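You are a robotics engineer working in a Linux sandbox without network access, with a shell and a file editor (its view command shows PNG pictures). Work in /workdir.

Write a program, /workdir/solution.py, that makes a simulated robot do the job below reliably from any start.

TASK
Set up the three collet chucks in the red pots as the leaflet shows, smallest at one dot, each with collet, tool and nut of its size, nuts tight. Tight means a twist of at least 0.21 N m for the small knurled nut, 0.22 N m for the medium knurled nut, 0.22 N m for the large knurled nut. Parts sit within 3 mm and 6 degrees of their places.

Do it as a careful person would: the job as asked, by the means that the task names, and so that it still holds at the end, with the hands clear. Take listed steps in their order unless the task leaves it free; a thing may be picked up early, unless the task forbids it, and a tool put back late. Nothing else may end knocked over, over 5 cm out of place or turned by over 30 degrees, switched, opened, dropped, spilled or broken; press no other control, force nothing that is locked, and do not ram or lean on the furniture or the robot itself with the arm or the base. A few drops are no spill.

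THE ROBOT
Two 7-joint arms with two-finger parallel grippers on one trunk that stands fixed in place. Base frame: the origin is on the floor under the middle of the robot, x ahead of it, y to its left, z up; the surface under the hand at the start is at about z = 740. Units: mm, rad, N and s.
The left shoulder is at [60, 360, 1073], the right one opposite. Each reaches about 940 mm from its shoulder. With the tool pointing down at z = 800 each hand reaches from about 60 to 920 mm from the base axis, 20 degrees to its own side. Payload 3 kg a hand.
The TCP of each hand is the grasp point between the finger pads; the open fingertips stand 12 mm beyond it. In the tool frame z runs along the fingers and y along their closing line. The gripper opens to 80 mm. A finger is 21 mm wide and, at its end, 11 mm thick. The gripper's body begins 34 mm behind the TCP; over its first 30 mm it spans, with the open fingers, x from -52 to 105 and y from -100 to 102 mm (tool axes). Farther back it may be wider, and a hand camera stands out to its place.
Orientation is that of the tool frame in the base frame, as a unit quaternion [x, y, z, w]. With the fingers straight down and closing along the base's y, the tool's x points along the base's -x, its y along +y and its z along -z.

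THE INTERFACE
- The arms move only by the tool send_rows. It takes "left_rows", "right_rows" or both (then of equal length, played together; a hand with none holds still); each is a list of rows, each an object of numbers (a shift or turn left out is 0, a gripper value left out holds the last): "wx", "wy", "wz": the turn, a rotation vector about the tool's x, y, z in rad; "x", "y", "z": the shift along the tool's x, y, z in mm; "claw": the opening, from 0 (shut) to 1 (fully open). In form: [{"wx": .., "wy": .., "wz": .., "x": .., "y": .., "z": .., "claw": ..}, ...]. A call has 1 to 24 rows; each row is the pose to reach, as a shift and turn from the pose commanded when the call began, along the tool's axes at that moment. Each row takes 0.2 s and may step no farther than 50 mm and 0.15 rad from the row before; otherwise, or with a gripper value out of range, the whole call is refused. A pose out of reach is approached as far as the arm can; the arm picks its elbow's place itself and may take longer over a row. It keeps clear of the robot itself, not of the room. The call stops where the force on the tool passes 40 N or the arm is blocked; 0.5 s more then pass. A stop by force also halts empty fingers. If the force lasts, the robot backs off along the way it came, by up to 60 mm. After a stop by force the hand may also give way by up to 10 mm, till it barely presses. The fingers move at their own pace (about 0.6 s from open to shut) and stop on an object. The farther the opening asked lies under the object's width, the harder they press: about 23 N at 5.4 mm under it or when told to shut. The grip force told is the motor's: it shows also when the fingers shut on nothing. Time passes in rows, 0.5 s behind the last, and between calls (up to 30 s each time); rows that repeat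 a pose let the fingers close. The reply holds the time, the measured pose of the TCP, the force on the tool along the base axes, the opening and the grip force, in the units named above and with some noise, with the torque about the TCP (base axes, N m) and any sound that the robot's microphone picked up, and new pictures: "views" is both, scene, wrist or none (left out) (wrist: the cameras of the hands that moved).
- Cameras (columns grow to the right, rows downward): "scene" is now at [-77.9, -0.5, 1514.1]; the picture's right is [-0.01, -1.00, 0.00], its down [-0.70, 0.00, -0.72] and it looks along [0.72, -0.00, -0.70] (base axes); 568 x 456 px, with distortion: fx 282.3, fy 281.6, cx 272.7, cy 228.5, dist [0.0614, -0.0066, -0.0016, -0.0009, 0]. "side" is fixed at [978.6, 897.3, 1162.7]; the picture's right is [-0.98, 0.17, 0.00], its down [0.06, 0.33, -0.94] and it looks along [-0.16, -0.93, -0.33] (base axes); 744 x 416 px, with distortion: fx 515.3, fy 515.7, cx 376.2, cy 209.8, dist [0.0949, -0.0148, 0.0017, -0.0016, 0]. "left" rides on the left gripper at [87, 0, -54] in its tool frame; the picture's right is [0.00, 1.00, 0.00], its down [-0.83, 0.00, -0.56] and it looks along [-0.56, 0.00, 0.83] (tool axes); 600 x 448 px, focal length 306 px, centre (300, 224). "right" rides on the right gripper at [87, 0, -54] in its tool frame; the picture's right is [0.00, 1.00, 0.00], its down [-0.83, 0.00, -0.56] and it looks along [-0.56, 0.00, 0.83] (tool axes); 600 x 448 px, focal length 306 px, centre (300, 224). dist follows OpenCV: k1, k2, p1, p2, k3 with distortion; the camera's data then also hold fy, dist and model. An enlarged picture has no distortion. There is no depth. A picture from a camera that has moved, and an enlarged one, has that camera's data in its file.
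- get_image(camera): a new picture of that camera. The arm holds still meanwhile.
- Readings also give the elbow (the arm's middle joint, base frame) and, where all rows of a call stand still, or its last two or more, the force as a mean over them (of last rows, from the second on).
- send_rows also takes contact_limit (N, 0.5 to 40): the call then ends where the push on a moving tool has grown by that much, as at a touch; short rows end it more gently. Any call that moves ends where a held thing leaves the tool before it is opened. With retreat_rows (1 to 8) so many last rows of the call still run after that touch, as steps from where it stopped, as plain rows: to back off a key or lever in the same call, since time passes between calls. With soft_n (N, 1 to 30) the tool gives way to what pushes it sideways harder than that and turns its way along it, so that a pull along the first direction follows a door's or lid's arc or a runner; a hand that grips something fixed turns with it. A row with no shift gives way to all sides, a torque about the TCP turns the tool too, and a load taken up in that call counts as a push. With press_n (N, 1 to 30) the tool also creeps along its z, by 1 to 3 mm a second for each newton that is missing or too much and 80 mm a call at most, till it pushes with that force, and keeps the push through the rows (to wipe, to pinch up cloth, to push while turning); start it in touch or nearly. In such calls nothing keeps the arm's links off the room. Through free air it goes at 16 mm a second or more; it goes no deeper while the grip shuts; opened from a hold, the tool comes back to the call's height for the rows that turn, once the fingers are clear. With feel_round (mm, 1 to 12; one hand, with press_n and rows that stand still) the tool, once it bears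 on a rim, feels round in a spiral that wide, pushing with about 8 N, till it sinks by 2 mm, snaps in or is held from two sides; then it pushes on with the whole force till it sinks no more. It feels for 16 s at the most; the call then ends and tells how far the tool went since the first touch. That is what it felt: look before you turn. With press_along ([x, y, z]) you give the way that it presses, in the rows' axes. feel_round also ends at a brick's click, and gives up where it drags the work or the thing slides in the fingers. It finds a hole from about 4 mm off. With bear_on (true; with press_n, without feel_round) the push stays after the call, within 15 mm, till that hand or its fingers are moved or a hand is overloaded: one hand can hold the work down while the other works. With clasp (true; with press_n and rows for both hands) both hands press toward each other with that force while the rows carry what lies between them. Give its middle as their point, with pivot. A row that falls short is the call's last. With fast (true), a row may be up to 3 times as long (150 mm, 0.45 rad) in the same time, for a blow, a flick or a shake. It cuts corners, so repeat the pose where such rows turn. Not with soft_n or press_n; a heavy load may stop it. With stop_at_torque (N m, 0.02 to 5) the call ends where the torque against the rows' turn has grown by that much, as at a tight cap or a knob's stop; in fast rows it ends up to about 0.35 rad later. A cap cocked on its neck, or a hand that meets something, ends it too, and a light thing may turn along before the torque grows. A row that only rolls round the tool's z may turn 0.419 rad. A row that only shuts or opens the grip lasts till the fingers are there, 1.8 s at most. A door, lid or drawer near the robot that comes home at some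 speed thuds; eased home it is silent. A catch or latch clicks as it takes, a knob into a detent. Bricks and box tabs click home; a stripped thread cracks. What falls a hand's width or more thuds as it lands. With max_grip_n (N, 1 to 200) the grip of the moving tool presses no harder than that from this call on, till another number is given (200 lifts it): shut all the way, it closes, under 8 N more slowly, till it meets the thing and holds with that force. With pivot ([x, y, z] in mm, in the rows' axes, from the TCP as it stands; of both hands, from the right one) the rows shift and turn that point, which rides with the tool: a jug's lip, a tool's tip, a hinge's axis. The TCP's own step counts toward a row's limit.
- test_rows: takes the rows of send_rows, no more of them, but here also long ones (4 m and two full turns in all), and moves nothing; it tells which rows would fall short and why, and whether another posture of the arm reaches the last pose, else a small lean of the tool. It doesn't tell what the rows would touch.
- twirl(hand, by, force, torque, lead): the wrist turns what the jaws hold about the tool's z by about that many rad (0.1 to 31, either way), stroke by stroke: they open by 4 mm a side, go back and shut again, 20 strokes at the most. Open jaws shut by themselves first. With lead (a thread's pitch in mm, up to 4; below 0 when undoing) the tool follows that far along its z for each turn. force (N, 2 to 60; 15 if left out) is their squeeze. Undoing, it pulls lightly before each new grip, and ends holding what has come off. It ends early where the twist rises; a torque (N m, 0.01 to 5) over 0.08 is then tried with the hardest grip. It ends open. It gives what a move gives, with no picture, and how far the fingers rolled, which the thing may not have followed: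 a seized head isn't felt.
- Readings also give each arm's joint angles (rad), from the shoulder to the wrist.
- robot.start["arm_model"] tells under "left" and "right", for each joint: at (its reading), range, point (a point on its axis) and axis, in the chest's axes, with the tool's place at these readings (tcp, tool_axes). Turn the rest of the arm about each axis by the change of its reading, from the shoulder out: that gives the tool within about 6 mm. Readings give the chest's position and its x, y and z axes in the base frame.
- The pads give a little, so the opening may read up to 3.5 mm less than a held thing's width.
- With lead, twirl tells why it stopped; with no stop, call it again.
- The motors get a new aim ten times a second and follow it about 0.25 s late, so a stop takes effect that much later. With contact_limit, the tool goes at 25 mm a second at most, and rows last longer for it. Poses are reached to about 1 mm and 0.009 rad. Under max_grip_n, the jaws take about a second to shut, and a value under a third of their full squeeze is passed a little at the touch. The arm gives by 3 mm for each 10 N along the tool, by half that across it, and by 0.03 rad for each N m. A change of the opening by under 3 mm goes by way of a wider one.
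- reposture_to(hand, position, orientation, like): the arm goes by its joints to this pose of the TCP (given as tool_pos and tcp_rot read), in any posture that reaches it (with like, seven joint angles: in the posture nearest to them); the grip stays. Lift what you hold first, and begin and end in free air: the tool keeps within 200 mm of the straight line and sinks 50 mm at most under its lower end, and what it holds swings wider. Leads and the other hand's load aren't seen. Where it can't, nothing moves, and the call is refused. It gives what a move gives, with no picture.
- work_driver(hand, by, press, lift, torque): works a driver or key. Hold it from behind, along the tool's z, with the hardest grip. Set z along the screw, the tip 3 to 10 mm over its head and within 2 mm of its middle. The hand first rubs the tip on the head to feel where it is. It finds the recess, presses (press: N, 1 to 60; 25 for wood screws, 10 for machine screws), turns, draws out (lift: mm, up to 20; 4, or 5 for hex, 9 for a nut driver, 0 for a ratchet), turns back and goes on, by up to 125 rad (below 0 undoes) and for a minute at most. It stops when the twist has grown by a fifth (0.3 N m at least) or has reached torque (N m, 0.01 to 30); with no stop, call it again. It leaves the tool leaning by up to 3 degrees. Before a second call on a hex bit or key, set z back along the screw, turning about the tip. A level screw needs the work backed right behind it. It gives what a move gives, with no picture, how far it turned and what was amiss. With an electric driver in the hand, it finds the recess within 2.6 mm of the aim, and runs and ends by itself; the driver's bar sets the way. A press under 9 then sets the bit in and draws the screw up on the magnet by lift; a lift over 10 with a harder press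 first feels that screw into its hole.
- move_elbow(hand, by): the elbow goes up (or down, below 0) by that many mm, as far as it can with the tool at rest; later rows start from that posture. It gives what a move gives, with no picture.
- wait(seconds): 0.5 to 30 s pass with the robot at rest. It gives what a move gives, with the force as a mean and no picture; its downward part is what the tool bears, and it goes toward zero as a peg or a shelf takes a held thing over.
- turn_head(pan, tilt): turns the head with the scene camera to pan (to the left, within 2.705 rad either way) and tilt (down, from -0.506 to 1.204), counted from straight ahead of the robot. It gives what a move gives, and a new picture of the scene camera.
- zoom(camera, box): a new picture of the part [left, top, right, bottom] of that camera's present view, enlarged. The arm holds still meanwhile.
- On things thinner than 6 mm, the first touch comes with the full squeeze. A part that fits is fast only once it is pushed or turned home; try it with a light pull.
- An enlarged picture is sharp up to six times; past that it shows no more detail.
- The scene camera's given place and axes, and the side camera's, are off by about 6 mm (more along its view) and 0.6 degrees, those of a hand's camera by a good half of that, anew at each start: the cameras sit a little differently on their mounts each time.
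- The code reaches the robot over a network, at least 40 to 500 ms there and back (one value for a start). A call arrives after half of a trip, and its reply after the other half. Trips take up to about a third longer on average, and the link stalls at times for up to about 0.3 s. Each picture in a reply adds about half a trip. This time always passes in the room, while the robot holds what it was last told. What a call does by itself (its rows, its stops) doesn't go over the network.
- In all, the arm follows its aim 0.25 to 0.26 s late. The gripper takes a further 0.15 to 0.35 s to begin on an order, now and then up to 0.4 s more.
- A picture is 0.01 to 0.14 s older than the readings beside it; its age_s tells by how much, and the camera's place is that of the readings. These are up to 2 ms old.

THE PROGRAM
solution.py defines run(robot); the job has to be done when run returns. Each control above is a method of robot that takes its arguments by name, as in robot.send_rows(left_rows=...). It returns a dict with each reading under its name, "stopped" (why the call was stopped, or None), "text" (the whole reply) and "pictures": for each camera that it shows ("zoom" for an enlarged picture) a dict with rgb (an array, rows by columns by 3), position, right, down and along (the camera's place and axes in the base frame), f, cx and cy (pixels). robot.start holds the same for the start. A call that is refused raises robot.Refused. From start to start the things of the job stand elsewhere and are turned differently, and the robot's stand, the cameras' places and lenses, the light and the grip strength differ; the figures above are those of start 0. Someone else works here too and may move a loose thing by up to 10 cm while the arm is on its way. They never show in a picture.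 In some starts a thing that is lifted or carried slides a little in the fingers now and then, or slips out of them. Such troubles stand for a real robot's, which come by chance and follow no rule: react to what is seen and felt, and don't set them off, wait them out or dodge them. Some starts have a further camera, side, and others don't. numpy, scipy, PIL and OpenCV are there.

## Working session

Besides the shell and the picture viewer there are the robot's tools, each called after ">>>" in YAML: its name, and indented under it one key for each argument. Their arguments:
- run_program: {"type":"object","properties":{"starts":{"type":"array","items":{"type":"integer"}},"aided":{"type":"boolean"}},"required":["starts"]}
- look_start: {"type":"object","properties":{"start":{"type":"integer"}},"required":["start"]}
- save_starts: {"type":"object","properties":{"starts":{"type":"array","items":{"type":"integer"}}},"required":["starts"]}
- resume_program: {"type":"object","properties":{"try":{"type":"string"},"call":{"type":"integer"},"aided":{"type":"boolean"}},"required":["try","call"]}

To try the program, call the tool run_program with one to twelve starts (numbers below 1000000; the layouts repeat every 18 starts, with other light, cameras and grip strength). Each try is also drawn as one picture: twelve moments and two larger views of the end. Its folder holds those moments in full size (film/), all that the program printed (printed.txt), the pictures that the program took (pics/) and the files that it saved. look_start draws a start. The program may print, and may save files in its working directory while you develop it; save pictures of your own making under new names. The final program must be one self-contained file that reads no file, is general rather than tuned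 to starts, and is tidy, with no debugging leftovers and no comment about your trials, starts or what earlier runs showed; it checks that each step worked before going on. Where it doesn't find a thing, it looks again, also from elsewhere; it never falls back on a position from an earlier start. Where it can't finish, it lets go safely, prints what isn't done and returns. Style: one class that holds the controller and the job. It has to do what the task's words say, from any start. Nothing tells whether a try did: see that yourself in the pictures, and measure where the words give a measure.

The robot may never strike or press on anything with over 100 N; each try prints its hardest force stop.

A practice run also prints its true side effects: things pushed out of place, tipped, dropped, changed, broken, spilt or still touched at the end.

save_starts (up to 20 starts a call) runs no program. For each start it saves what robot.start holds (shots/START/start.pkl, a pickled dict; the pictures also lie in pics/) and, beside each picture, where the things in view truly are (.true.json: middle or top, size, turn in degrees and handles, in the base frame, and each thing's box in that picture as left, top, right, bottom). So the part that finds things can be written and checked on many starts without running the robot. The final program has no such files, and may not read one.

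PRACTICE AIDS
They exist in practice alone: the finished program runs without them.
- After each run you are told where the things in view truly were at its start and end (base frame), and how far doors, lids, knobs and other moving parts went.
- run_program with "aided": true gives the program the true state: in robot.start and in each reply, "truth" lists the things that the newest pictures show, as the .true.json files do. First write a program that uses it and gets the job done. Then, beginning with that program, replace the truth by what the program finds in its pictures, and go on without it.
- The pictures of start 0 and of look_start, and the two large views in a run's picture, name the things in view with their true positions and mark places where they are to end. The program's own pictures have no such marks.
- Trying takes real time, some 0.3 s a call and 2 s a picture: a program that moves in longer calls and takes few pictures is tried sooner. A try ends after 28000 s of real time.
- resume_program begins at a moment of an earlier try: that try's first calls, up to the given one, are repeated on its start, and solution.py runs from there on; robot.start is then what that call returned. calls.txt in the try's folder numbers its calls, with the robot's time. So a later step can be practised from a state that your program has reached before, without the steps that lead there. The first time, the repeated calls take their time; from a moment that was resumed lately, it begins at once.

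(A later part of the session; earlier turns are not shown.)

```bash
cd /workdir; cat > dev/brief.sh <<'E'
#!/bin/sh
# brief.sh RUN_START : condensed log
grep -v "^ *$" /workdir/runs/$1/printed.txt | grep -v " hold \| let go\| took \|TEST\|dropped for\| spots .*  |" | sed 's/  */ /g; s/ cpu [0-9.]*//; s/| true.*//' | awk '{k=$0; sub(/^\[[0-9]+ [0-9]+s\]/,"",k); if(k!=p) print; p=k}' | cut -c1-${2:-170}
E
chmod +x dev/brief.sh; dev/brief.sh 027_start3 | grep -v "insp\|PLAN.*cost [0-2]\." | head -90
```

```text
[102 160s] dots [620.16 89.85 620.19 -0.12 620.23 -90.03]
[102 160s] spots chuck (748,30)1337 (578,154)1232 (800,162)1169 (580,152)1142 (682,-254)-550 (526,248)-427 (610,250)-396 (694,250)-368 
[136 207s] = small chuck [749. 29. 791.] t0 m0.48 E[0.4 0.3 0.2] tt0 sl 178/178
[136 207s] = large chuck [576. 151. 791.] t0 m0.49 E[ 0.2 -0.1 0.2] tt0 sl 176/177
[136 207s] = medium chuck [801. 163. 791.] t0 m0.44 E[0.5 0.3 0.2] tt0 sl 108/109
[146 223s] DROP at [749.2 28.8 917. -3.17 0.17 0.01]
[158 242s] = small chuck [750. 29. 791.] t0 m0.42 E[ 0.5 -0.2 0.2] tt0 sl 178/178
[171 261s] DROP at [714.5 84.6 944.1 -2.49 0.18 0. ]
[238 367s] spots chuck (766,125)0 (748,113)0 (803,99)0 (746,114)1335 (682,-240)-601 (526,248)-417 (610,248)-414 (694,250)-365 (620,-0)0 (620,90)0 (620,-90)0 
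[253 395s] = medium chuck [746. 114. 791.] t0 m0.45 E[0.2 0.3 0.2] tt0 sl 129/130
[263 413s] DROP at [576.2 151.6 919.3 -3.2 -0. -0. ]
[276 430s] = large chuck [577. 151. 791.] t0 m0.49 E[0.6 0.1 0.2] tt0 sl 176/177
[312 484s] = small chuck [620. 90. 805.] t0 m0.43 E[-0.4 -0.5 0.2] tt0 sl 0/0
[347 531s] = medium chuck [621. -0. 805.] t0 m0.48 E[-0.4 -0.1 0.2] tt0 sl -1/0
[386 590s] = large chuck [621. -90. 805.] t0 m0.46 E[0.7 0.2 0.3] tt0 sl 181/0
[386 590s] spots collet (720,-142)786 (658,-336)460 (632,-240)295 
[419 635s] = large collet [ 719. -142. 757.] t0 m0.58 E[ 0.2 -0.2 0. ] tt0
[419 635s] = medium collet [ 658. -335. 756.] t0 m0.50 E[-0.2 -0.2 -0.2] tt0
[419 635s] = small collet [ 632. -239. 754.] t0 m0.51 E[-0. -0.2 -0.2] tt0
[430 653s] DROP at [619.4 91.4 904.1 0.26 -0.01 0. ]
[502 765s] spots collet (620,90)0 (620,-0)0 (620,-90)0 
[513 781s] = small collet [620. 90. 852.] t1 m0.47 E[-0.3 -0.3 0.5] tt0
[524 799s] DROP at [ 640.8 -185.8 885. 3.15 -0. -0. ]
[595 905s] spots collet (646,-223)0 (644,-224)461 (620,-0)0 (620,90)0 (620,-90)0 
[606 922s] = medium collet [ 645. -223. 756.] t0 m0.57 E[-0.3 0.1 -0.2] tt0
[617 938s] DROP at [ 643.8 -101. 908.1 -0.86 -0. 0.01]
[688 1043s] spots collet (746,-67)0 (746,-66)533 (620,-90)0 (620,90)0 (620,-0)0 
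[699 1060s] = large collet [745. -65. 757.] t180 m0.75 E[0.2 0.6 0. ] tt180
[734 1107s] = medium collet [621. -0. 851.] t1 m0.45 E[-0.3 -0.1 0.5] tt0
[735 1107s] PLAN large collet right (1, 155, None) [745.84 -66.61 755.48 2.09 -0.44 -0. ] [ 497.57 -176.19 756.2 2.09 0.83 0. ] 34 42 cost 18.0
[766 1160s] = large collet [ 491. -161. 752.] t82 m0.60 E[ 0.4 -0.5 0. ] tt82
[767 1160s] PLAN large collet right (0, 65, None) [ 499.79 -174.43 757.42 2.11 -0.29 0. ] [621.12 -92.57 870.59 -1.31 1.13 0. ] 42 42 cost 5.1
[799 1213s] = large collet [621. -90. 849.] t0 m0.47 E[-0.4 0. -0. ] tt0
[799 1213s] spots tool (710,-225)126 (710,-281)107 (709,-337)97 
[832 1257s] = medium tool [ 710. -224. 780.] t0 m0.49 E[-0.1 0.1 0. ] tt0
[832 1257s] = large tool [ 710. -280. 781.] t0 m0.59 E[ 0.1 -0.2 0. ] tt0
[832 1257s] = small tool [ 710. -336. 778.] t0 m0.44 E[0.1 0. 0. ] tt0
[847 1278s] DROP at [620.4 89.3 927.8 -0.79 -0.01 -0. ]
[897 1356s] SHORT right [ 427.25 -87.75 1064.04 -0.1 0.16 0. ] [-4.35 1.95 0.06 0. 0. 0. ] [-0.148, -0.267, 0.714, 2.285, 0.288, 1.206, 0.511]
[917 1386s] spots tool (709,-337)-44 (620,90)0 (620,-0)0 (620,-90)0 
[940 1421s] = small tool [620. 90. 871.] t0 m0.50 E[-0.4 -0.1 0. ] tt0
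[952 1441s] DROP at [620.8 0. 942.2 2.88 -0. 0. ]
[1022 1546s] spots tool (709,-337)-45 (710,-225)-59 (620,-0)0 (620,90)0 (620,-90)0 
[1056 1593s] = medium tool [621. -0. 869.] t0 m0.52 E[ 0.7 -0.3 0. ] tt0
[1072 1615s] DROP at [621.1 -89.3 933.6 0.26 -0. 0. ]
[1076 1621s] send_rows stopped in row 7 (right hand): the force on the tool passed its limit at 43 N (the readings are from [633.7, -126.7, 891.6] [-3.0, 4.8, 2.0] 80.1 
the right hand did not get through: stopped in row 7 (right hand): the force on the tool passed its limit at 43 N (the readings are from after the stop); the commanded po
[1147 1726s] spots tool (709,-337)-59 (710,-281)-42 (710,-225)-69 (620,-90)0 (620,90)0 (620,-0)0 
[1191 1785s] = large tool [620. -90. 868.] t0 m0.47 E[-0.1 0.2 0. ] tt0
[1191 1785s] spots nut (486,-62)1097 (534,-306)647 (518,-388)616 
[1224 1829s] = medium nut [485. -61. 751.] t0 m0.56 E[0.4 0.4 0.2] tt0
[1224 1829s] = large nut [ 532. -312. 751.] t0 m0.50 E[0.4 0.6 0.2] tt0
[1224 1829s] = small nut [ 518. -388. 751.] t0 m0.55 E[-0.4 0.1 0.2] tt0
[1235 1847s] DROP at [608.7 16.7 941. -0.71 0.26 -0.01]
[1304 1950s] spots nut (593,-40)0 (620,90)0 (620,-0)0 (620,-90)0 
[1314 1964s] = small nut [593. -42. 763.] t0 m0.34 E[0.7 0.1 1.6] tt0
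[1325 1981s] DROP at [582.5 -15.9 944.3 0.79 0.08 -0. ]
[1398 2091s] spots nut (536,147)0 (614,-52)0 (536,144)833 (620,-0)0 (620,90)0 (620,-90)0 
[1411 2113s] = medium nut [535. 147. 751.] t180 m0.47 E[-0.5 0.1 0.2] tt180
[1441 2157s] = large nut [619. -90. 865.] t1 m0.45 E[ 0.5 -0.2 0.2] tt0
[1441 2157s] NOPLAN small nut
no way was found to grip the small nut; trying again
[1452 2176s] = small nut [604. -52. 763.] t0 m0.29 E[0.1 0. 1.6] tt0
[1455 2190s] PLAN medium nut left (1, -125, None) [533.59 145.24 760.51 -2.36 0.96 0. ] [490.45 -3.74 762.27 -2.62 -0.16 0. ] 42 42 cost 17.3
[1486 2238s] = medium nut [476. -13. 751.] t180 m0.51 E[0.3 0.3 0.2] tt180
[1487 2238s] PLAN medium nut left (1, -125, None) [474.04 -14.06 760.51 -2.62 0.96 -0. ] [490.45 -3.74 762.27 -2.62 -0.16 0. ] 42 42 cost 16.9
[1515 2288s] = medium nut [498. 0. 757.] t90 m0.49 E[ 0. 0.2 -0.1] tt90
[1516 2288s] PLAN medium nut left (0, -40, None) [486.85 -6.23 758.94 -2.62 0.87 0. ] [621.67 1.62 877.69 -2.09 -0.7 0. ] 50 42 cost 4.7
[1537 2333s] send_rows stopped in row 3 (left hand): it sank and bears again, or is held from two sides; the commanded pose [619.7, 1.4, 881.5] [1.0, 0.2, 1.4] 33.2 
[1551 2351s] = medium nut [620. 0. 865.] t0 m0.38 E[0.3 0.4 0.4] tt0
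[1551 2351s] NOPLAN small nut
no way was found to grip the small nut; trying again
[1562 2374s] = small nut [604. -52. 763.] t0 m0.28 E[-0.1 0.1 1.6] tt0
[1562 2374s] NOPLAN small nut
no way was found to grip the small nut; trying again
[1573 2393s] = small nut [604. -52. 761.] t1 m0.45 E[ 0.2 -0.1 0.3] tt0
[1573 2393s] NOPLAN small nut
no way was found to grip the small nut; trying again
[1584 2413s] = small nut [604. -52. 761.] t1 m0.47 E[0.2 0. 0.2] tt0
[1584 2413s] NOPLAN small nut
no way was found to grip the small nut; trying again
[1651 2518s] spots nut (607,-51)0 (620,90)0 (620,-0)0 (620,-90)0 
[1661 2530s] = small nut [605. -52. 763.] t0 m0.35 E[0.8 0.2 1.6] tt0
[1661 2530s] NOPLAN small nut
no way was found to grip the small nut; trying again
[1672 2549s] = small nut [605. -52. 763.] t0 m0.33 E[ 0.8 -0.1 1.6] tt0
[1672 2549s] NOPLAN small nut
no way was found to grip the small nut; trying again
[1683 2568s] = small nut [604. -52. 761.] t1 m0.43 E[-0. 0.3 0.1] tt0
[1683 2568s] NOPLAN small nut
```

View /workdir/runs/027_start1/film.png

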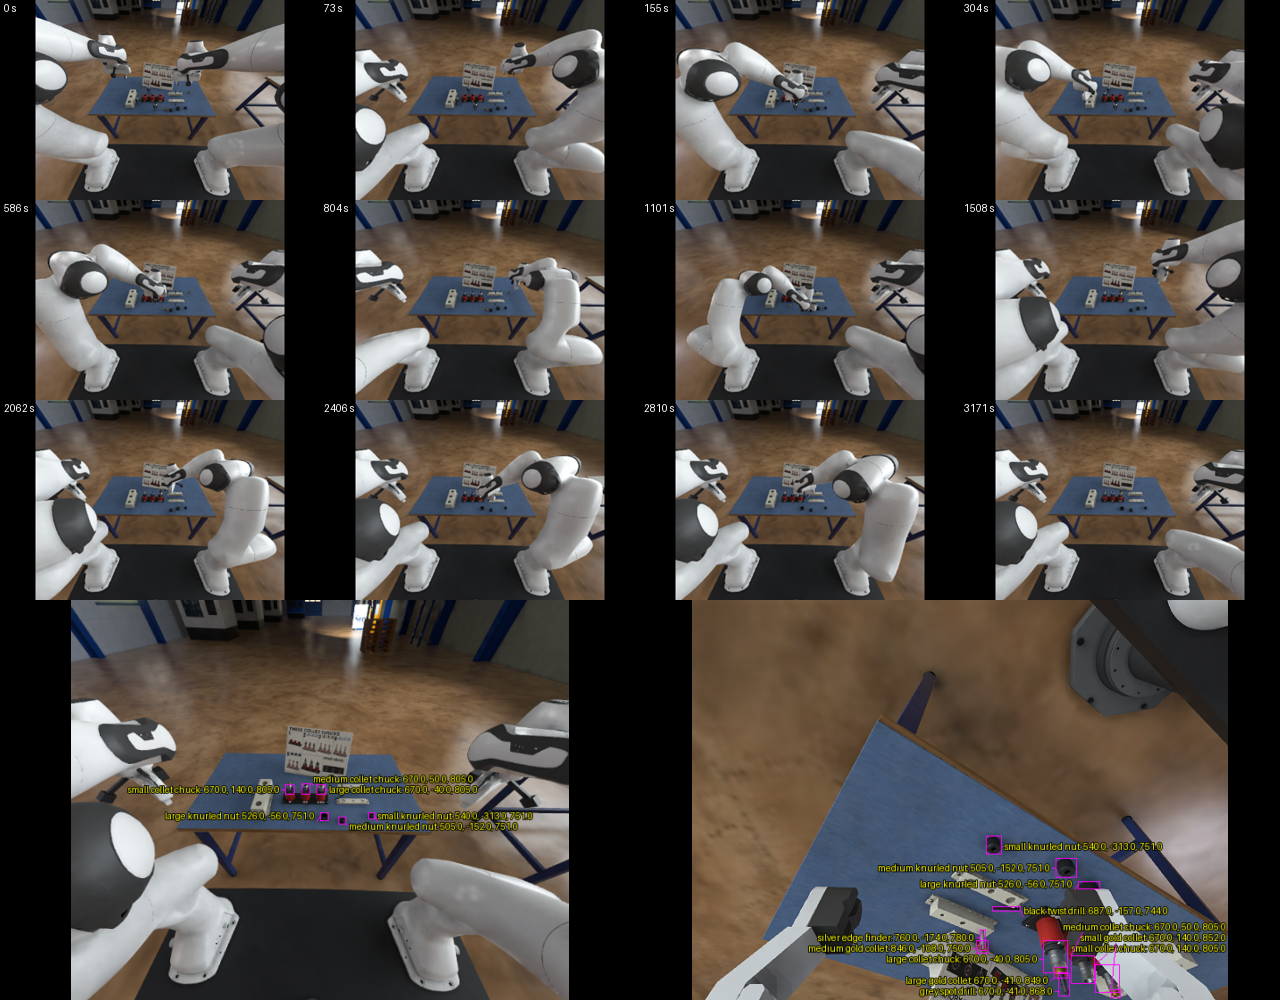

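```bash
cd /workdir; dev/brief.sh 027_start6 150 | awk '/spots tool/{f=1} f' | grep -v "PLAN.*cost [0-2]\." | awk '/spots nut/{exit} 1' | head -75; echo; echo ==== 14;  dev/brief.sh 027_start14 150 | awk '/spots tool/{f=1} f' | grep -v "PLAN.*cost [0-2]\.\|insp" | head -70
```

```text
[975 1495s] spots tool (660,-281)126 (660,-337)112 (660,-225)103 
[988 1517s] insp tool [ 660. -281. 778.] 2:0.51/17
[999 1531s] insp tool [ 660. -337. 778.] 0:0.53/15
[1010 1545s] insp tool [ 660. -225. 778.] 1:0.53/33
[1010 1545s] = large tool [ 660. -280. 781.] t0 m0.51 E[-0.1 -0.3 0. ] tt0
[1010 1545s] = small tool [ 660. -336. 778.] t0 m0.53 E[ 0.3 -0.1 0. ] tt0
[1010 1545s] = medium tool [ 660. -224. 780.] t0 m0.53 E[ 0.1 -0.2 0. ] tt0
[1021 1561s] DROP at [ 617.9 -131.7 909.5 2.88 -0.09 0. ]
[1034 1578s] insp tool [ 660. -336. 778.]
[1090 1660s] spots tool (704,-125)0 (636,206)0 (660,-337)-40 (570,89)0 (570,-0)0 (570,-90)0 
[1100 1676s] insp tool [ 704. -125. 773.] 0:0.53/45 2:0.40/26
[1100 1676s] = small tool [ 704. -125. 744.] t90 m0.53 E[ 0.2 -0.2 -0.1] tt90
[1112 1695s] DROP at [584.1 -33.3 937.6 2.88 -0.09 -0. ]
[1125 1713s] insp tool [ 660. -224. 780.]
[1183 1798s] spots tool (711,-74)0 (675,-123)0 (641,210)0 (660,-337)-38 (660,-225)-60 (570,-0)0 (570,89)0 (570,-90)0 
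[1194 1816s] insp tool [711. -74. 773.] 1:0.51/52 2:0.44/40
[1194 1816s] = medium tool [709. -83. 745.] t90 m0.51 E[ 0.1 -0.5 -0.1] tt90
[1213 1842s] DROP at [572.1 -89.9 933.8 2.88 -0.09 -0. ]
[1226 1860s] insp tool [ 660. -280. 781.]
[1284 1945s] spots tool (675,-122)0 (641,206)0 (660,-337)-57 (660,-281)-55 (660,-225)-68 (570,-90)0 (570,89)0 (570,-0)0 
[1297 1966s] insp tool [ 675. -122. 773.] 0:0.64/64
[1308 1983s] insp tool [641. 206. 778.]
[1319 2003s] insp tool [ 660. -337. 778.]
[1330 2016s] insp tool [ 660. -281. 778.]
[1341 2030s] insp tool [ 660. -225. 778.]
[1343 2033s] send_rows stopped in row 7 (right hand): the force on the tool passed its limit at 43 N (the readings are from [572.7, -132.8, 915.9] [-1
the right hand did not get through: stopped in row 7 (right hand): the force on the tool passed its limit at 43 N (the readings are from after the sto
[1345 2036s] SHORT right [539.39 71.67 963.32 0.52 0. 0. ] [ 4.21 -2.57 -1.92 -0. 0.01 -0. ] [0.726, 0.414, 0.0, 1.789, 0.002, 0.953, 0.204]
[1354 2047s] insp tool [570. 89. 871.]
[1365 2062s] insp tool [570. -0. 867.]
[1365 2062s] = small tool [ 675. -121. 744.] t90 m0.64 E[-0.3 -0.6 -0.1] tt90
[1422 2146s] spots tool (629,207)0 (660,-337)-56 (660,-281)-56 (660,-225)-70 (570,-90)0 (570,89)0 (570,-0)0 
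[1435 2168s] insp tool [629. 207. 778.]
[1448 2193s] insp tool [ 660. -337. 778.]
[1460 2208s] insp tool [ 660. -281. 778.]
[1471 2222s] insp tool [ 660. -225. 778.]
[1482 2236s] insp tool [570. -90. 865.] 0:0.30/4 2:0.51/15
[1482 2236s] = large tool [569. -90. 868.] t0 m0.51 E[ 0.2 -0.1 0. ] tt0
[1482 2236s] NOPLAN small tool
no way was found to grip the small tool; trying again
[1493 2254s] = small tool [ 675. -121. 744.] t90 m0.41 E[-0.3 -0.8 -0.1] tt90
[1493 2254s] NOPLAN medium tool
no way was found to grip the medium tool; trying again
[1505 2278s] = medium tool [709. -84. 748.] t84 m0.49 E[ 0.5 -0.6 3.3] tt90
[1505 2278s] NOPLAN small tool
no way was found to grip the small tool; trying again
[1515 2298s] = small tool [ 675. -120. 744.] t90 m0.65 E[ 0. -0.2 -0.1] tt90
[1515 2298s] NOPLAN medium tool
no way was found to grip the medium tool; trying again
[1526 2317s] = medium tool [710. -83. 750.] t90 m0.49 E[ 1. -0.3 5.4] tt90
[1526 2317s] NOPLAN small tool
no way was found to grip the small tool; trying again
[1536 2335s] = small tool [ 675. -120. 744.] t90 m0.64 E[-0.2 -0.3 -0.1] tt90
[1536 2335s] NOPLAN medium tool
no way was found to grip the medium tool; trying again
[1549 2360s] = medium tool [710. -83. 751.] t90 m0.54 E[ 1. -0.4 6. ] tt90
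[1549 2360s] NOPLAN small tool
no way was found to grip the small tool; trying again
[1559 2379s] = small tool [ 676. -121. 741.] t94 m0.61 E[ 0.8 -0.6 -3.2] tt90
[1559 2379s] NOPLAN medium tool
no way was found to grip the medium tool; trying again
[1570 2398s] = medium tool [710. -84. 751.] t90 m0.52 E[ 1. -0.5 6.1] tt90
[1570 2398s] NOPLAN small tool
no way was found to grip the small tool; trying again
[1580 2417s] = small tool [ 675. -120. 743.] t92 m0.67 E[ 0.3 0. -0.5] tt90
[1580 2417s] NOPLAN medium tool
no way was found to grip the medium tool; trying again
[1591 2436s] = medium tool [710. -83. 751.] t90 m0.55 E[ 1.1 -0.4 5.8] tt90
[1591 2436s] NOPLAN small tool
no way was found to grip the small tool; trying again
[1601 2452s] = small tool [ 675. -120. 745.] t91 m0.67 E[-0.3 -0.4 1. ] tt90
[1601 2452s] NOPLAN medium tool
no way was found to grip the medium tool; trying again
[1614 2477s] = medium tool [710. -83. 751.] t90 m0.53 E[ 1.1 -0.4 5.9] tt90
[1614 2477s] NOPLAN small tool

==== 14
[1010 1559s] spots tool (660,-330)121 (660,-274)111 (660,-386)82 
[1044 1604s] = large tool [ 660. -330. 781.] t0 m0.59 E[-0.2 -0.2 0. ] tt0
[1044 1604s] = medium tool [ 660. -274. 780.] t0 m0.49 E[-0.1 -0.3 0. ] tt0
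[1044 1604s] = small tool [ 660. -386. 778.] t0 m0.49 E[-0.2 0. 0. ] tt0
[1056 1622s] DROP at [ 620.3 -200.8 883.7 2.1 0. -0. ]
[1127 1728s] spots tool (687,-210)0 (660,-386)-30 (570,40)0 (570,-50)0 (570,-140)0 
[1138 1745s] = small tool [ 690. -208. 744.] t90 m0.62 E[-0.1 0.2 -0.1] tt90
[1149 1761s] DROP at [ 615.1 -164. 913.4 0.26 0.09 -0. ]
[1220 1868s] spots tool (766,-145)0 (660,-386)-32 (660,-274)-47 (570,-50)0 (570,40)0 (570,-140)0 
[1231 1886s] = medium tool [ 769. -143. 745.] t90 m0.49 E[-0.2 0. -0.1] tt90
[1263 1930s] = large tool [ 569. -140. 868.] t0 m0.49 E[-0.4 0.2 0. ] tt0
[1264 1930s] PLAN small tool right (0, -90, None) [ 699.5 -196.34 752.8 0.87 -0. 0. ] [432.35 3.24 754.92 2.09 0.3 0. ] 16 24 cost 14.4
[1278 1957s] send_rows stopped in row 8 (right hand): the held thing left the tool; the commanded pose is now the measured [431.5, 3.3, 759.9] [1.1, 0
[1291 1974s] = small tool [426. -34. 744.] t90 m0.70 E[-0.4 0.6 -0.1] tt90
[1291 1974s] NOPLAN medium tool
no way was found to grip the medium tool; trying again
[1304 1997s] = medium tool [ 769. -143. 745.] t90 m0.51 E[-0.3 -0.4 -0.1] tt90
[1305 1997s] PLAN small tool right (0, -50, None) [416.58 -19.92 755.78 2.13 0.7 0. ] [571.1 38.04 888.09 2.09 -0.87 -0. ] 24 24 cost 5.1
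[1338 2047s] = small tool [570. 40. 871.] t0 m0.43 E[-0.4 0.4 0. ] tt0
[1338 2047s] NOPLAN medium tool
no way was found to grip the medium tool; trying again
[1349 2067s] = medium tool [ 769. -143. 745.] t90 m0.46 E[-0.2 -0.3 -0.1] tt90
[1349 2067s] NOPLAN medium tool
no way was found to grip the medium tool; trying again
[1359 2087s] = medium tool [ 769. -143. 745.] t90 m0.49 E[-0.1 -0.3 -0.1] tt90
[1359 2087s] NOPLAN medium tool
no way was found to grip the medium tool; trying again
[1369 2107s] = medium tool [ 769. -143. 745.] t90 m0.46 E[-0.1 -0.3 -0.1] tt90
[1369 2107s] NOPLAN medium tool
no way was found to grip the medium tool; trying again
[1379 2128s] = medium tool [ 769. -143. 745.] t90 m0.45 E[ 0.1 -0.2 -0.1] tt90
[1379 2128s] NOPLAN medium tool
no way was found to grip the medium tool; trying again
[1389 2148s] = medium tool [ 769. -143. 745.] t90 m0.50 E[-0.1 -0.3 -0.1] tt90
[1389 2148s] NOPLAN medium tool
no way was found to grip the medium tool; trying again
[1399 2168s] = medium tool [ 769. -143. 745.] t90 m0.45 E[-0. -0. -0.1] tt90
[1399 2168s] NOPLAN medium tool
no way was found to grip the medium tool; trying again
[1399 2168s] FAILED medium tool [769.0, -143.0, 745.0] 90
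[1399 2168s] spots nut (390,-106)809 (390,-310)427 (394,-324)373 
[1420 2202s] = large nut [ 391. -317. 751.] t0 m0.52 E[0.2 0. 0.2] tt0
[1477 2289s] spots nut (390,-106)811 (394,-474)189 (570,40)0 (570,-50)0 (570,-140)0 
[1499 2324s] = small nut [ 395. -473. 751.] t0 m0.42 E[-0.3 -0.1 0.2] tt0
[1510 2341s] DROP at [ 502.5 -154.9 901.6 -0.52 0.44 -0. ]
[1581 2451s] spots nut (481,-218)0 (390,-106)788 (480,-220)759 (570,40)0 (570,-50)0 (570,-140)0 
[1592 2467s] = small nut [ 481. -218. 751.] t0 m0.51 E[-0.7 0.3 0.2] tt0
[1607 2497s] DROP at [ 569.4 -138.5 950.2 -1.05 -0.09 0. ]
[1621 2518s] SHORT left [ 357. -296.7 1080. -3.67 0. -0. ] [ -0.4 0.7 -79.4 0. 0. 0. ] [0.89, 0.63, 0.349, 1.377, -0.225, 1.173, -2.402]
the left hand did not get through: out of reach; trying again
[1622 2519s] SHORT left [ 356.6 -296. 1080. -3.67 0. -0. ] [ 0.1 -0.1 -79.7 0. 0. 0. ] [0.89, 0.632, 0.347, 1.377, -0.227, 1.173, -2.402]
the left hand did not get through: out of reach; trying again
[1623 2520s] SHORT left [ 356.7 -296.1 1080. -3.67 0. -0. ] [ 0. 0. -79.7 0. 0. 0. ] [0.89, 0.632, 0.347, 1.377, -0.227, 1.173, -2.402]
the left hand did not get through: out of reach; trying again
[1624 2521s] SHORT left [ 356.7 -296.1 1080. -3.67 0. -0. ] [ 0. 0. -79.7 0. 0. 0. ] [0.89, 0.632, 0.347, 1.377, -0.227, 1.173, -2.402]
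the left hand did not get through: out of reach; trying again
[1625 2522s] SHORT left [ 356.7 -296.1 1080. -3.67 0. -0. ] [ 0. 0.1 -79.7 -0. 0. 0. ] [0.89, 0.632, 0.347, 1.377, -0.227, 1.173, -2.402]
the left hand did not get through: out of reach; trying again
[1626 2523s] SHORT left [ 356.7 -296. 1080. -3.67 0. -0. ] [ 0. -0.1 -79.7 0. 0. 0. ] [0.89, 0.632, 0.347, 1.377, -0.227, 1.173, -2.402]
the left hand did not get through: out of reach; trying again
[1627 2524s] SHORT left [ 356.7 -296.1 1080. -3.67 0. -0. ] [ 0. 0. -79.7 0. 0. 0. ] [0.89, 0.632, 0.347, 1.377, -0.227, 1.173, -2.402]
the left hand did not get through: out of reach; trying again
[1628 2525s] SHORT left [ 356.7 -296.1 1080. -3.67 0. -0. ] [ 0. 0. -79.7 0. 0. 0. ] [0.89, 0.632, 0.347, 1.377, -0.227, 1.173, -2.402]
the left hand did not get through: out of reach; trying again
[1661 2570s] = small nut [570. 40. 865.] t0 m0.44 E[-0.3 -0.1 0.2] tt0
[1661 2570s] FAILED large nut [570.0, -140.0, 865.0] 0
All three chucks are set up.
END 1664 2577.5 ++++++++++++
```

```bash
cd /workdir; dev/brief.sh 027_start11 170 | grep -v "PLAN.*cost [0-2]\.\|insp" | awk '/spots nut/{exit} 1' | head -110
```

```text
[103 155s] dots [519.86 139.54 519.84 49.66 519.78 -40.22]
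[103 155s] spots chuck (458,64)978 (456,64)970 (598,82)948 (596,78)904 (558,232)-473 (556,224)-664 (596,298)-293 (426,298)-309 (510,298)-307 
[136 199s] = large chuck [455. 65. 791.] t0 m0.42 E[-0.3 0.3 0.2] tt0 sl 135/135
[136 199s] = medium chuck [598. 80. 791.] t0 m0.40 E[ 0.3 -0.5 0.2] tt0 sl 57/57
[136 199s] = small chuck [561. 227. 780.] t48 m0.38 E[-0.9 -0.2 0.2] tt48
[137 199s] PLAN small chuck left (0, 15, None) [563.35 253.67 805.46 -1.65 -0.58 -0. ] [519.86 138.69 849.14 -1.57 0.26 0. ] 30 38 cost 6.0
[146 216s] DROP at [562.2 253.8 866.2 -1.66 -0.58 0. ]
[216 316s] spots chuck (614,194)0 (557,260)0 (616,200)-740 (596,298)-279 (426,298)-309 (510,298)-318 (520,140)0 (520,50)0 (520,-40)0 
[229 340s] = small chuck [613. 193. 762.] t74 m0.37 E[-0.1 -0.4 1.2] tt76
[242 359s] DROP at [561.3 66.9 945.8 -3.14 -0.09 -0. ]
[254 375s] = medium chuck [581. 75. 791.] t0 m0.46 E[-0.1 -0.1 0.2] tt0 sl 45/45
[265 391s] DROP at [454.5 65.2 907.8 -0.52 0.18 0. ]
[278 407s] = large chuck [455. 65. 791.] t0 m0.43 E[-0.1 0.2 0.2] tt0 sl 134/135
[279 407s] PLAN small chuck left (1, 75, None) [618.5 196.67 768.81 -2.52 0.01 0. ] [378.02 0.01 767.39 0.52 0.01 0. ] 54 62 cost 13.9
[310 456s] = small chuck [384. 3. 762.] t74 m0.41 E[-0.5 -0.7 1.2] tt76
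the medium chuck has left the fingers; trying again
[325 487s] send_rows stopped in row 2 (right hand): the held thing left the tool; the commanded pose is now the measured [581.0, 73.5, 918.5] [0.2, -0.4, 0.0] 0.0 
[394 586s] spots chuck (552,94)0 (531,262)0 (596,298)-274 (510,298)-312 (426,298)-308 (520,50)0 (520,140)0 (520,-40)0 
[406 604s] = medium chuck [556. 92. 771.] t62 m0.44 E[-0. -0. -0.4] tt63
[439 652s] = large chuck [519. -40. 805.] t0 m0.41 E[-0.6 -0.2 -0.1] tt0 sl -0/1
[442 661s] PLAN small chuck left (0, -20, None) [353. -14.31 773.14 -2.62 0.95 0. ] [520.82 140.09 849.05 -2.62 -0.35 0. ] 38 38 cost 6.3
[480 715s] = small chuck [520. 138. 813.] t0 m0.45 E[ 0.7 0.4 -0.3] tt0 sl 28/29
[511 761s] = small chuck [520. 140. 805.] t0 m0.43 E[-0.1 -0.2 0. ] tt0 sl 1/1
[511 761s] NOPLAN medium chuck
no way was found to grip the medium chuck; trying again
[522 778s] = medium chuck [556. 92. 771.] t63 m0.43 E[ 0.3 -0. -0.1] tt63
[522 778s] NOPLAN medium chuck
no way was found to grip the medium chuck; trying again
[534 800s] = medium chuck [556. 92. 771.] t62 m0.40 E[-0.3 -0.1 0.1] tt63
[534 800s] NOPLAN medium chuck
no way was found to grip the medium chuck; trying again
[546 823s] = medium chuck [556. 92. 771.] t63 m0.42 E[ 0.4 -0.2 -0.1] tt63
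[546 823s] NOPLAN medium chuck
no way was found to grip the medium chuck; trying again
[558 844s] = medium chuck [556. 92. 771.] t62 m0.35 E[-0.3 0. 0.1] tt63
[558 844s] NOPLAN medium chuck
no way was found to grip the medium chuck; trying again
[570 866s] = medium chuck [556. 92. 771.] t63 m0.42 E[ 0.1 -0.1 -0.2] tt63
[570 866s] NOPLAN medium chuck
no way was found to grip the medium chuck; trying again
[640 974s] spots chuck (553,93)0 (534,260)0 (596,298)-280 (510,298)-307 (426,298)-314 (520,50)0 (520,140)0 (520,-40)0 
[651 991s] = medium chuck [556. 92. 771.] t62 m0.44 E[ 0.2 -0.2 -0.1] tt63
[651 991s] NOPLAN medium chuck
no way was found to grip the medium chuck; trying again
[651 991s] FAILED medium chuck [556.0, 92.0, 771.0] 63
[651 991s] spots collet (500,-174)410 (550,-354)371 (578,-230)222 
[673 1027s] = large collet [ 500. -174. 762.] t0 m0.57 E[-0.1 -0.2 0. ] tt0
[673 1027s] = small collet [ 551. -354. 755.] t177 m0.30 E[ -26.8 -123.8 0.9] tt0
[732 1112s] spots collet (553,122)0 (512,96)0 (554,66)0 (531,258)0 (578,-230)214 (520,50)0 (520,140)0 (520,-40)0 
[733 1112s] PLAN small collet right (1, 155, None) [ 552.21 -355.15 755.48 2.09 -0.44 -0. ] [ 410. -412.04 757.35 1.57 0.84 0. ] 33 25 cost 15.8
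the fingers closed to 19.7 mm on the small collet; trying again
[815 1233s] spots collet (554,122)0 (513,96)0 (553,67)0 (533,260)0 (550,-354)372 (578,-230)220 (520,140)0 (520,50)0 (520,-40)0 
[868 1306s] = small collet [ 551. -353. 755.] t178 m0.31 E[ -26.6 -122.7 0.8] tt0
[882 1332s] DROP at [519.5 -40.1 912.6 -0.78 0. -0. ]
[951 1436s] spots collet (554,121)0 (513,96)0 (554,65)0 (533,259)0 (578,-230)224 (520,50)0 (520,-40)0 (520,140)0 
[1026 1543s] = small collet [ 578. -230. 754.] t0 m0.45 E[-0.1 -0.1 -0.2] tt0
[1026 1543s] = large collet [520. -40. 849.] t1 m0.51 E[-0.1 0.1 0.3] tt0
[1029 1550s] PLAN small collet left (0, -15, None) [ 577.05 -230.05 769.14 0. -0.26 0. ] [520.78 140.24 870. -2.62 -0.26 0. ] 25 33 cost 4.8
[1041 1570s] DROP at [ 568.3 -180. 860.9 -0.36 -0.26 -0.01]
[1114 1678s] spots collet (548,-101)0 (554,122)0 (513,96)0 (554,65)0 (550,-354)383 (548,-104)-103 (520,140)0 (520,50)0 (520,-40)0 
[1126 1696s] = small collet [ 548. -101. 748.] t81 m0.52 E[-0.2 -0.4 -0. ] tt82
[1127 1696s] PLAN small collet right (0, 70, None) [ 547.78 -114.09 754.3 1.57 -0.19 0. ] [517.41 141.35 868.84 2.62 1.22 -0. ] 25 33 cost 6.9
[1157 1741s] = small collet [520. 140. 852.] t0 m0.44 E[ 0. -0.2 0.5] tt0
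[1157 1741s] spots tool (610,-231)168 (610,-287)150 (610,-175)91 
[1179 1770s] = large tool [ 610. -230. 781.] t0 m0.56 E[ 0.1 -0.3 0. ] tt0
[1179 1770s] = small tool [ 610. -286. 778.] t0 m0.47 E[ 0.1 -0.4 0. ] tt0
[1238 1855s] spots tool (553,122)0 (513,96)0 (554,67)0 (501,-156)0 (610,-175)129 (520,50)0 (520,140)0 (520,-40)0 
[1253 1878s] DROP at [520.6 139.7 928.1 3.14 -0.09 0. ]
[1257 1884s] send_rows stopped in row 7 (right hand): the force on the tool passed its limit at 43 N (the readings are from [532.8, 96.9, 896.8] [-0.2, 6.2, 0.8] 80.1 
the right hand did not get through: stopped in row 7 (right hand): the force on the tool passed its limit at 43 N (the readings are from after the stop); the commanded po
[1327 1986s] spots tool (513,95)0 (554,121)0 (552,67)0 (500,-155)0 (610,-175)119 (610,-287)-49 (520,140)0 (520,50)0 (520,-40)0 
[1346 2017s] send_rows stopped in row 21 (right hand): the force on the tool passed its limit at 44 N (the readings are fro [572.9, 143.9, 896.0] [-0.6, 2.5, 1.4] 80.1 
the right hand did not get through: stopped in row 21 (right hand): the force on the tool passed its limit at 44 N (the readings are from after the stop); the commanded p
[1348 2019s] send_rows stopped in row 5 (right hand): the force on the tool passed its limit at 54 N (the readings are from [569.9, 144.8, 898.9] [-1.8, 6.6, 4.1] 80.1 
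the right hand did not get through: stopped in row 5 (right hand): the force on the tool passed its limit at 54 N (the readings are from after the stop); the commanded po
[1350 2022s] SHORT right [ 509.62 -189.43 877.32 1.83 0. 0. ] [ 5.78 -0.97 -0.62 0.02 0.01 -0.01] [0.428, 0.157, -0.068, 2.454, 0.01, 0.525, -1.501]
[1472 2189s] spots tool (614,120)0 (554,124)0 (513,95)0 (554,66)0 (610,-175)114 (610,-287)-53 (520,140)0 (520,50)0 (520,-40)0 
[1483 2205s] = small tool [616. 121. 744.] t90 m0.70 E[-0.4 -0.4 -0.1] tt90
[1494 2222s] DROP at [ 564.9 -135.3 855.6 3.14 -0.09 -0. ]
[1565 2321s] spots tool (533,-209)0 (554,124)0 (513,98)0 (554,66)0 (610,-175)116 (610,-287)-70 (610,-231)-62 (520,50)0 (520,-40)0 (520,140)0 
[1576 2338s] = large tool [ 535. -207. 746.] t90 m0.53 E[ 0. -0.4 -0.1] tt90
[1576 2338s] NOPLAN large tool
[1578 2348s] ESCAPE large tool left [ 534.4 -207.36 754.35 -3.18 0.2 0. ] [387.65 9.45 754.35 -2.14 0.2 0. ] 76
[1606 2392s] = large tool [394. 16. 746.] t88 m0.52 E[ 0.8 -0.2 -0.4] tt90
[1609 2400s] PLAN large tool right (0, -50, None) [380.13 30.34 755.8 2.32 0.66 0. ] [521.74 -41.76 888.09 2.36 -0.87 0. ] 28 28 cost 5.1
[1642 2447s] = large tool [521. -41. 868.] t0 m0.48 E[0.5 0. 0. ] tt0
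[1642 2447s] NOPLAN small tool
no way was found to grip the small tool; trying again
[1654 2467s] = small tool [616. 121. 744.] t90 m0.40 E[-0.3 -0.1 -0.1] tt90
[1654 2467s] NOPLAN small tool
no way was found to grip the small tool; trying again
[1665 2486s] = small tool [616. 121. 744.] t90 m0.67 E[-0.4 -0.4 -0.1] tt90
[1665 2486s] NOPLAN small tool
no way was found to grip the small tool; trying again
[1676 2505s] = small tool [616. 121. 744.] t90 m0.67 E[-0.3 -0.4 -0.1] tt90
[1676 2505s] NOPLAN small tool
no way was found to grip the small tool; trying again
[1677 2512s] FAILED small tool [616.0, 121.0, 744.0] 90
```

```bash
cd /workdir/dev; cat lib.py; cat w2.py; ls ../runs/027_start6/ | grep insp | tail -22 | tr '\n' ' '; ls ../runs/027_start14 | grep -i "d13" | tr '\n' ' '; ls ../runs/027_start11 | grep -i "d16" | tr '\n' ' '
```

```text
import sys,glob,gzip,pickle,time,types,numpy as np,cv2
sys.path.insert(0,'/workdir'); sys.path.insert(0,'/workdir/dev')
import sol
from sol import *
np.set_printoptions(linewidth=200,suppress=True,precision=2)
NAMES={'chuck':['small collet chuck','medium collet chuck','large collet chuck'],'collet':[s+' gold collet' for s in SIZES],'tool':['black twist drill','silver edge finder','grey spot drill'],'nut':[s+' knurled nut' for s in SIZES]}
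def ld(f): return pickle.load(gzip.open(f))
def new():
    return Fitter(types.SimpleNamespace(start={}))
def calib(run):
    d=ld(glob.glob(f'/workdir/runs/{run}/d*_calib.pkl.gz')[0]); F=new()
    F.mount,F.mount_weight=d['mount'],d['weight']
    for k in ('pots','holes','row','ground','bench','leaflet'): setattr(F,k,d[k])
    F.chart()
    return F,[F.view(*v) for v in d['views']],d
def stages(F,h,p,gap,spot):
    depth=(spot-np.array(p['position']))@np.array(p['along'])
    return [F.view(h,p,gap,max(p['f']/depth/q,1)) for q in (.8,1.6,3.4)]
def crop(F,view,shape,pose,half=None,size=320,edges=False,pts=None):
    c=pose.foot+pose.axis*shape.length/2; eye,ax=view.eye,view.axes
    half=half or shape.length*.5+shape.radius*.7
    h=view.f*half/((c-eye)@ax[:,2]); u=F.project(view,c); k=size/(2*h)
    M=np.array([[k,0,size/2-k*u[0]],[0,k,size/2-k*u[1]]])
    src=view.rgb[...,::-1] if not edges else cv2.cvtColor((np.hypot(view.edges[...,0],view.edges[...,1])*255).clip(0,255).astype(np.uint8),cv2.COLOR_GRAY2BGR)
    im=cv2.warpAffine(np.ascontiguousarray(src),M,(size,size),flags=cv2.INTER_CUBIC)
    if not edges: im=(255*(im/255.)**.7).astype(np.uint8)
    if pts is not False:
        P=F.outline(view,shape,pose)[0] if pts is None else pts
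        for q in F.project(view,P)*k+M[:,2]: cv2.circle(im,(int(q[0]*8),int(q[1]*8)),7,(0,255,0) if not edges else (0,0,255),-1,cv2.LINE_AA,3)
    return im
def sheet(ims,cols,f='/workdir/tmp/a.png'):
    ims=list(ims)
    while len(ims)%cols: ims.append(0*ims[0])
    cv2.imwrite(f,np.vstack([np.hstack(ims[i:i+cols]) for i in range(0,len(ims),cols)]))
def ringmap(F,items,rs,zs,shape=None):
    """items: (view,pose). mean edge support of circles (r,z): far half and near half"""
    out=np.zeros((2,len(zs),len(rs))); cnt=np.zeros(2)
    for v,pose in items:
        s=v.eye-pose.foot; t=unit(s-(s@pose.axis)*pose.axis); n=np.cross(pose.axis,t)
        for half,angs in enumerate((np.radians(np.linspace(80,280,30)),np.radians(np.linspace(-80,80,24)))):
            rad=np.cos(angs)[:,None]*t+np.sin(angs)[:,None]*n; tan=np.cross(pose.axis,rad)
            P=pose.foot+zs[:,None,None,None]*pose.axis+rs[None,:,None,None]*rad
            u=F.project(v,P); d=unit(F.project(v,P+.1*tan)-u); f=F.sample(v.edges,u.reshape(len(zs),-1,2)).reshape(*u.shape[:3],3)
            out[half]+=(f[...,0]*(d[...,1]**2-d[...,0]**2)-f[...,1]*2*d[...,0]*d[...,1]).mean(2); cnt[half]+=1
    return out/cnt[:,None,None]
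def ringpeaks(M,rs,zs,least=.2):
    for nm,m in zip(('far','near'),M):
        m=m.astype(np.float32); i,j=np.nonzero((m>=cv2.dilate(m,np.ones((13,7))))&(m>least)); o=np.argsort(-zs[i])
        print('  ',nm,' '.join(f'({rs[b]:.1f},{zs[a]:.1f}){m[a,b]*100:.0f}' for a,b in zip(i[o],j[o])))
def cases(pattern):
    for run in sorted(glob.glob('/workdir/runs/'+pattern)):
        c=ld(glob.glob(run+'/d*_calib.pkl.gz')[0])
        for f in sorted(glob.glob(run+'/d*_insp.pkl.gz')):
            d=ld(f); F=new(); F.mount=d['mount']
            for k in ('ground','bench','leaflet'): setattr(F,k,c[k])
            for k in ('pots','holes','row'): setattr(F,k,d[k])
            for k,p in d['poses'].items(): F.parts[k].pose=p
            d['name']=f[14:-12]; yield F,d
def getstages(F,d): return list(zip(*[stages(F,*s,d['spot']) for s in d['shots']]))
import os
def recal(run):
    F,V,d=calib(run); F.refine_mounts(V); F.read_dots(V[12:]); pickle.dump((F.mount,F.pots,F.row),open(f'/workdir/tmp/m_{run}.pkl','wb')); return F
_cases=cases
def cases(pattern):
    for F,d in _cases(pattern):
        f=f'/workdir/tmp/m_{d["name"].split("/")[0]}.pkl'
        if os.path.exists(f): F.mount,F.pots,F.row=pickle.load(open(f,'rb'))
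        yield F,d
def holds(pattern):
    for run in sorted(glob.glob('/workdir/runs/'+pattern)):
        for f in sorted(glob.glob(run+'/d*_hold.pkl.gz')):
            d=ld(f); F=new(); F.mount=d['mount']; F.heights=d['heights'].astype(np.float32); d['name']=f[14:-12]
            part=F.parts[d['key']]; p=d['fits'][0]
            yield F,d,part,stages(F,*d['shots'][0],p.foot+p.axis*part.shape.length/2)
def scene(run,n=-1):
    """Fitter restored from the n-th insp dump (or the last one at/before call n if n>40)."""
    c=ld(glob.glob(f'/workdir/runs/{run}/d*_calib.pkl.gz')[0]); fs=sorted(glob.glob(f'/workdir/runs/{run}/d*_insp.pkl.gz'))
    f=[f for f in fs if int(f.split('/d')[-1][:4])<=n][-1] if n>40 else fs[n]
    d=ld(f); F=new(); F.mount=d['mount']; F.state=d['state']
    for k in ('ground','bench','leaflet'): setattr(F,k,c[k])
    for k in ('pots','holes','row'): setattr(F,k,d[k])
    for k,p in d['poses'].items(): F.parts[k].pose=p; F.parts[k].first=d['firsts'][k]; F.parts[k].done=d['done'][k]
    F.spots=[Record(**dict(s,shape=F.parts[s['kind'],1].shape)) for s in d['spotlist']]
    F.reachable=lambda *a:True; F.chart(); return F,d
def hmap(F,c,half=160,k=1.5):
    x,y=np.meshgrid(np.arange(-half,half,1/k),np.arange(-half,half,1/k))
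    h=F.layers[0][F.cells(np.dstack([c[0]-y,c[1]-x]))]
    return cv2.applyColorMap((np.sqrt(h/270)*255).clip(0,255).astype(np.uint8),cv2.COLORMAP_TURBO)
def scatter(x,y,c=None,name='',w=380,h=300):
    im=np.full((h,w,3),255,np.uint8); x0,x1,y0,y1=x.min(),x.max(),y.min(),y.max()
    for i in range(len(x)): cv2.circle(im,(int(30+(x[i]-x0)/(x1-x0)*(w-40)),int(h-20-(y[i]-y0)/(y1-y0)*(h-40))),1,(255,0,0) if c is None or c[i]>0 else (0,0,255),-1)
    cv2.putText(im,f'{name} x {x0:.2f}..{x1:.2f} y {y0:.2f}..{y1:.2f}',(4,12),0,.4,(0,0,0)); 
    if y0<0<y1: yy=int(h-20+y0/(y1-y0)*(h-40)); cv2.line(im,(0,yy),(w,yy),(0,160,0))
    return im
_tc={}
def table_colour(run):
    if run not in _tc:
        d=ld(glob.glob(f'/workdir/runs/{run}/d*_calib.pkl.gz')[0]); F=new()
        for k in (0,6): F.view(*d['views'][k])
        _tc[run]=F.table_colour
    return dict(_tc[run])
_cases2,_holds=cases,holds
def cases(pattern):
    for F,d in _cases2(pattern):
        F.table_colour=table_colour(d['name'].split('/')[0]); yield F,d
def holds(pattern):
    for run in sorted(glob.glob('/workdir/runs/'+pattern)):
        for f in sorted(glob.glob(run+'/d*_hold.pkl.gz')):
            d=ld(f); F=new(); F.mount=d['mount']; F.heights=d['heights'].astype(np.float32); d['name']=f[14:-12]
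            part=F.parts[d['key']]; p=d['fits'][0]; F.table_colour=table_colour(run.split('/')[-1])
            yield F,d,part,stages(F,*d['shots'][0],p.foot+p.axis*part.shape.length/2)
from lib import *
ims=[]
for spec in sys.argv[1:]:
    run,n,kind,size=spec.split(':'); F,d=scene(run,int(n)); p=F.parts[kind,int(size)]
    p.pose=d['fits'][0] if d['keys']==[(kind,int(size))] and d['fits'][0] else p.pose
    if not hasattr(p.pose,'slots'): p.pose.slots=None
    F.spots=[s for s in F.spots if not all(F.parts[s.kind,k].pose for k in range(3))]; F.chart(); ims.append(hmap(F,F.middle(p),140,1.1)); F.chart(p,(False,True,True))
    t=F.options(p,p.pose,dodges=DODGES); print(spec,F.middle(p),p.pose.axis,sum(map(len,t.values())),[(k[0][0],*k[1:3],len(v)) for k,v in t.items()][:10])
    t0=time.time()
    for h in HANDS:
        P=sorted(F.pinches(p,h),key=lambda x:x[0]); print('  ',h,len(P),[(round(float(c),1),s,round(float(w))) for c,s,w in P[:1]],round(time.time()-t0,1))
    try: m=F.plan_escape(p); print('  escape',m.hand,m.take,m.put,m.open)
    except Trouble as e: print('  ',e)
sheet(ims,4)
d1471_insp.pkl.gz d1482_insp.pkl.gz d1493_insp.pkl.gz d1505_insp.pkl.gz d1515_insp.pkl.gz d1526_insp.pkl.gz d1536_insp.pkl.gz d1549_insp.pkl.gz d1559_insp.pkl.gz d1570_insp.pkl.gz d1580_insp.pkl.gz d1591_insp.pkl.gz d1601_insp.pkl.gz d1614_insp.pkl.gz d1625_insp.pkl.gz d1638_insp.pkl.gz d1648_insp.pkl.gz d1660_insp.pkl.gz d1671_insp.pkl.gz d1753_insp.pkl.gz d1822_insp.pkl.gz d1859_insp.pkl.gz d1304_insp.pkl.gz d1319_hold.pkl.gz d1338_insp.pkl.gz d1349_insp.pkl.gz d1359_insp.pkl.gz d1369_insp.pkl.gz d1379_insp.pkl.gz d1389_insp.pkl.gz d1399_insp.pkl.gz d1606_insp.pkl.gz d1623_hold.pkl.gz d1642_insp.pkl.gz d1654_insp.pkl.gz d1665_insp.pkl.gz d1676_insp.pkl.gz d1688_insp.pkl.gz d1698_insp.pkl.gz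 
```

```bash
cd /workdir/dev; export OMP_NUM_THREADS=1 OPENBLAS_NUM_THREADS=1; timeout 500 python3 w2.py 027_start6:1493:tool:0 027_start6:1505:tool:1 027_start14:1349:tool:1 027_start11:1654:tool:0 027_start11:522:chuck:1 027_start3:1573:nut:0 027_start1:930:collet:1 027_start1:1431:tool:0
```

```text
027_start6:1493:tool:0 [ 674.65 -120.78  743.9 ] [-0.02  1.    0.  ] 0 []
   left 0 [] 0.1
   right 0 [] 0.3
   no way was found to grip the small tool
027_start6:1505:tool:1 [709.45 -83.58 748.32] [-0.17 -0.98  0.1 ] 0 []
   left 0 [] 0.1
   right 0 [] 0.2
   no way was found to grip the medium tool
027_start14:1349:tool:1 [ 768.84 -143.29  744.9 ] [0.05 1.   0.  ] 0 []
   left 0 [] 0.0
   right 0 [] 0.1
   no way was found to grip the medium tool
027_start11:1654:tool:0 [615.73 120.86 743.9 ] [0.51 0.86 0.  ] 0 []
   left 0 [] 0.2
   right 0 [] 0.3
   no way was found to grip the small tool
027_start11:522:chuck:1 [550.07  93.26 774.21] [-0.87  0.18  0.46] 0 []
   left 0 [] 0.1
   right 0 [] 0.3
   no way was found to grip the medium chuck
027_start3:1573:nut:0 [604.18 -52.1  761.32] [-0.02  0.01  1.  ] 0 []
   left 0 [] 0.4
   right 0 [] 0.9
   no way was found to grip the small nut
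027_start1:930:collet:1 [ 846.42 -108.2   749.68] [0.2  0.97 0.15] 0 []
   left 0 [] 0.0
   right 1 [(4.4, array([ 839.77, -106.83,  760.04,   -0.2 ,   -0.4 ,    0.  ]), 39)] 0.1
  escape right [ 839.77 -106.83  760.04   -0.2    -0.4     0.  ] [531.55 155.86 760.04   0.32  -0.4    0.  ] 39.3779925647131
027_start1:1431:tool:0 [ 686.58 -157.27  743.9 ] [-0.53  0.85  0.  ] 0 []
   left 0 [] 0.1
   right 24 [(1.2, array([ 696.97, -174.13,  752.8 ,    2.12,    0.  ,    0.  ]), 14)] 0.2
  escape right [ 696.97 -174.13  752.8     2.12    0.      0.  ] [542.4  151.15 752.8    2.12   0.     0.  ] 13.8
```

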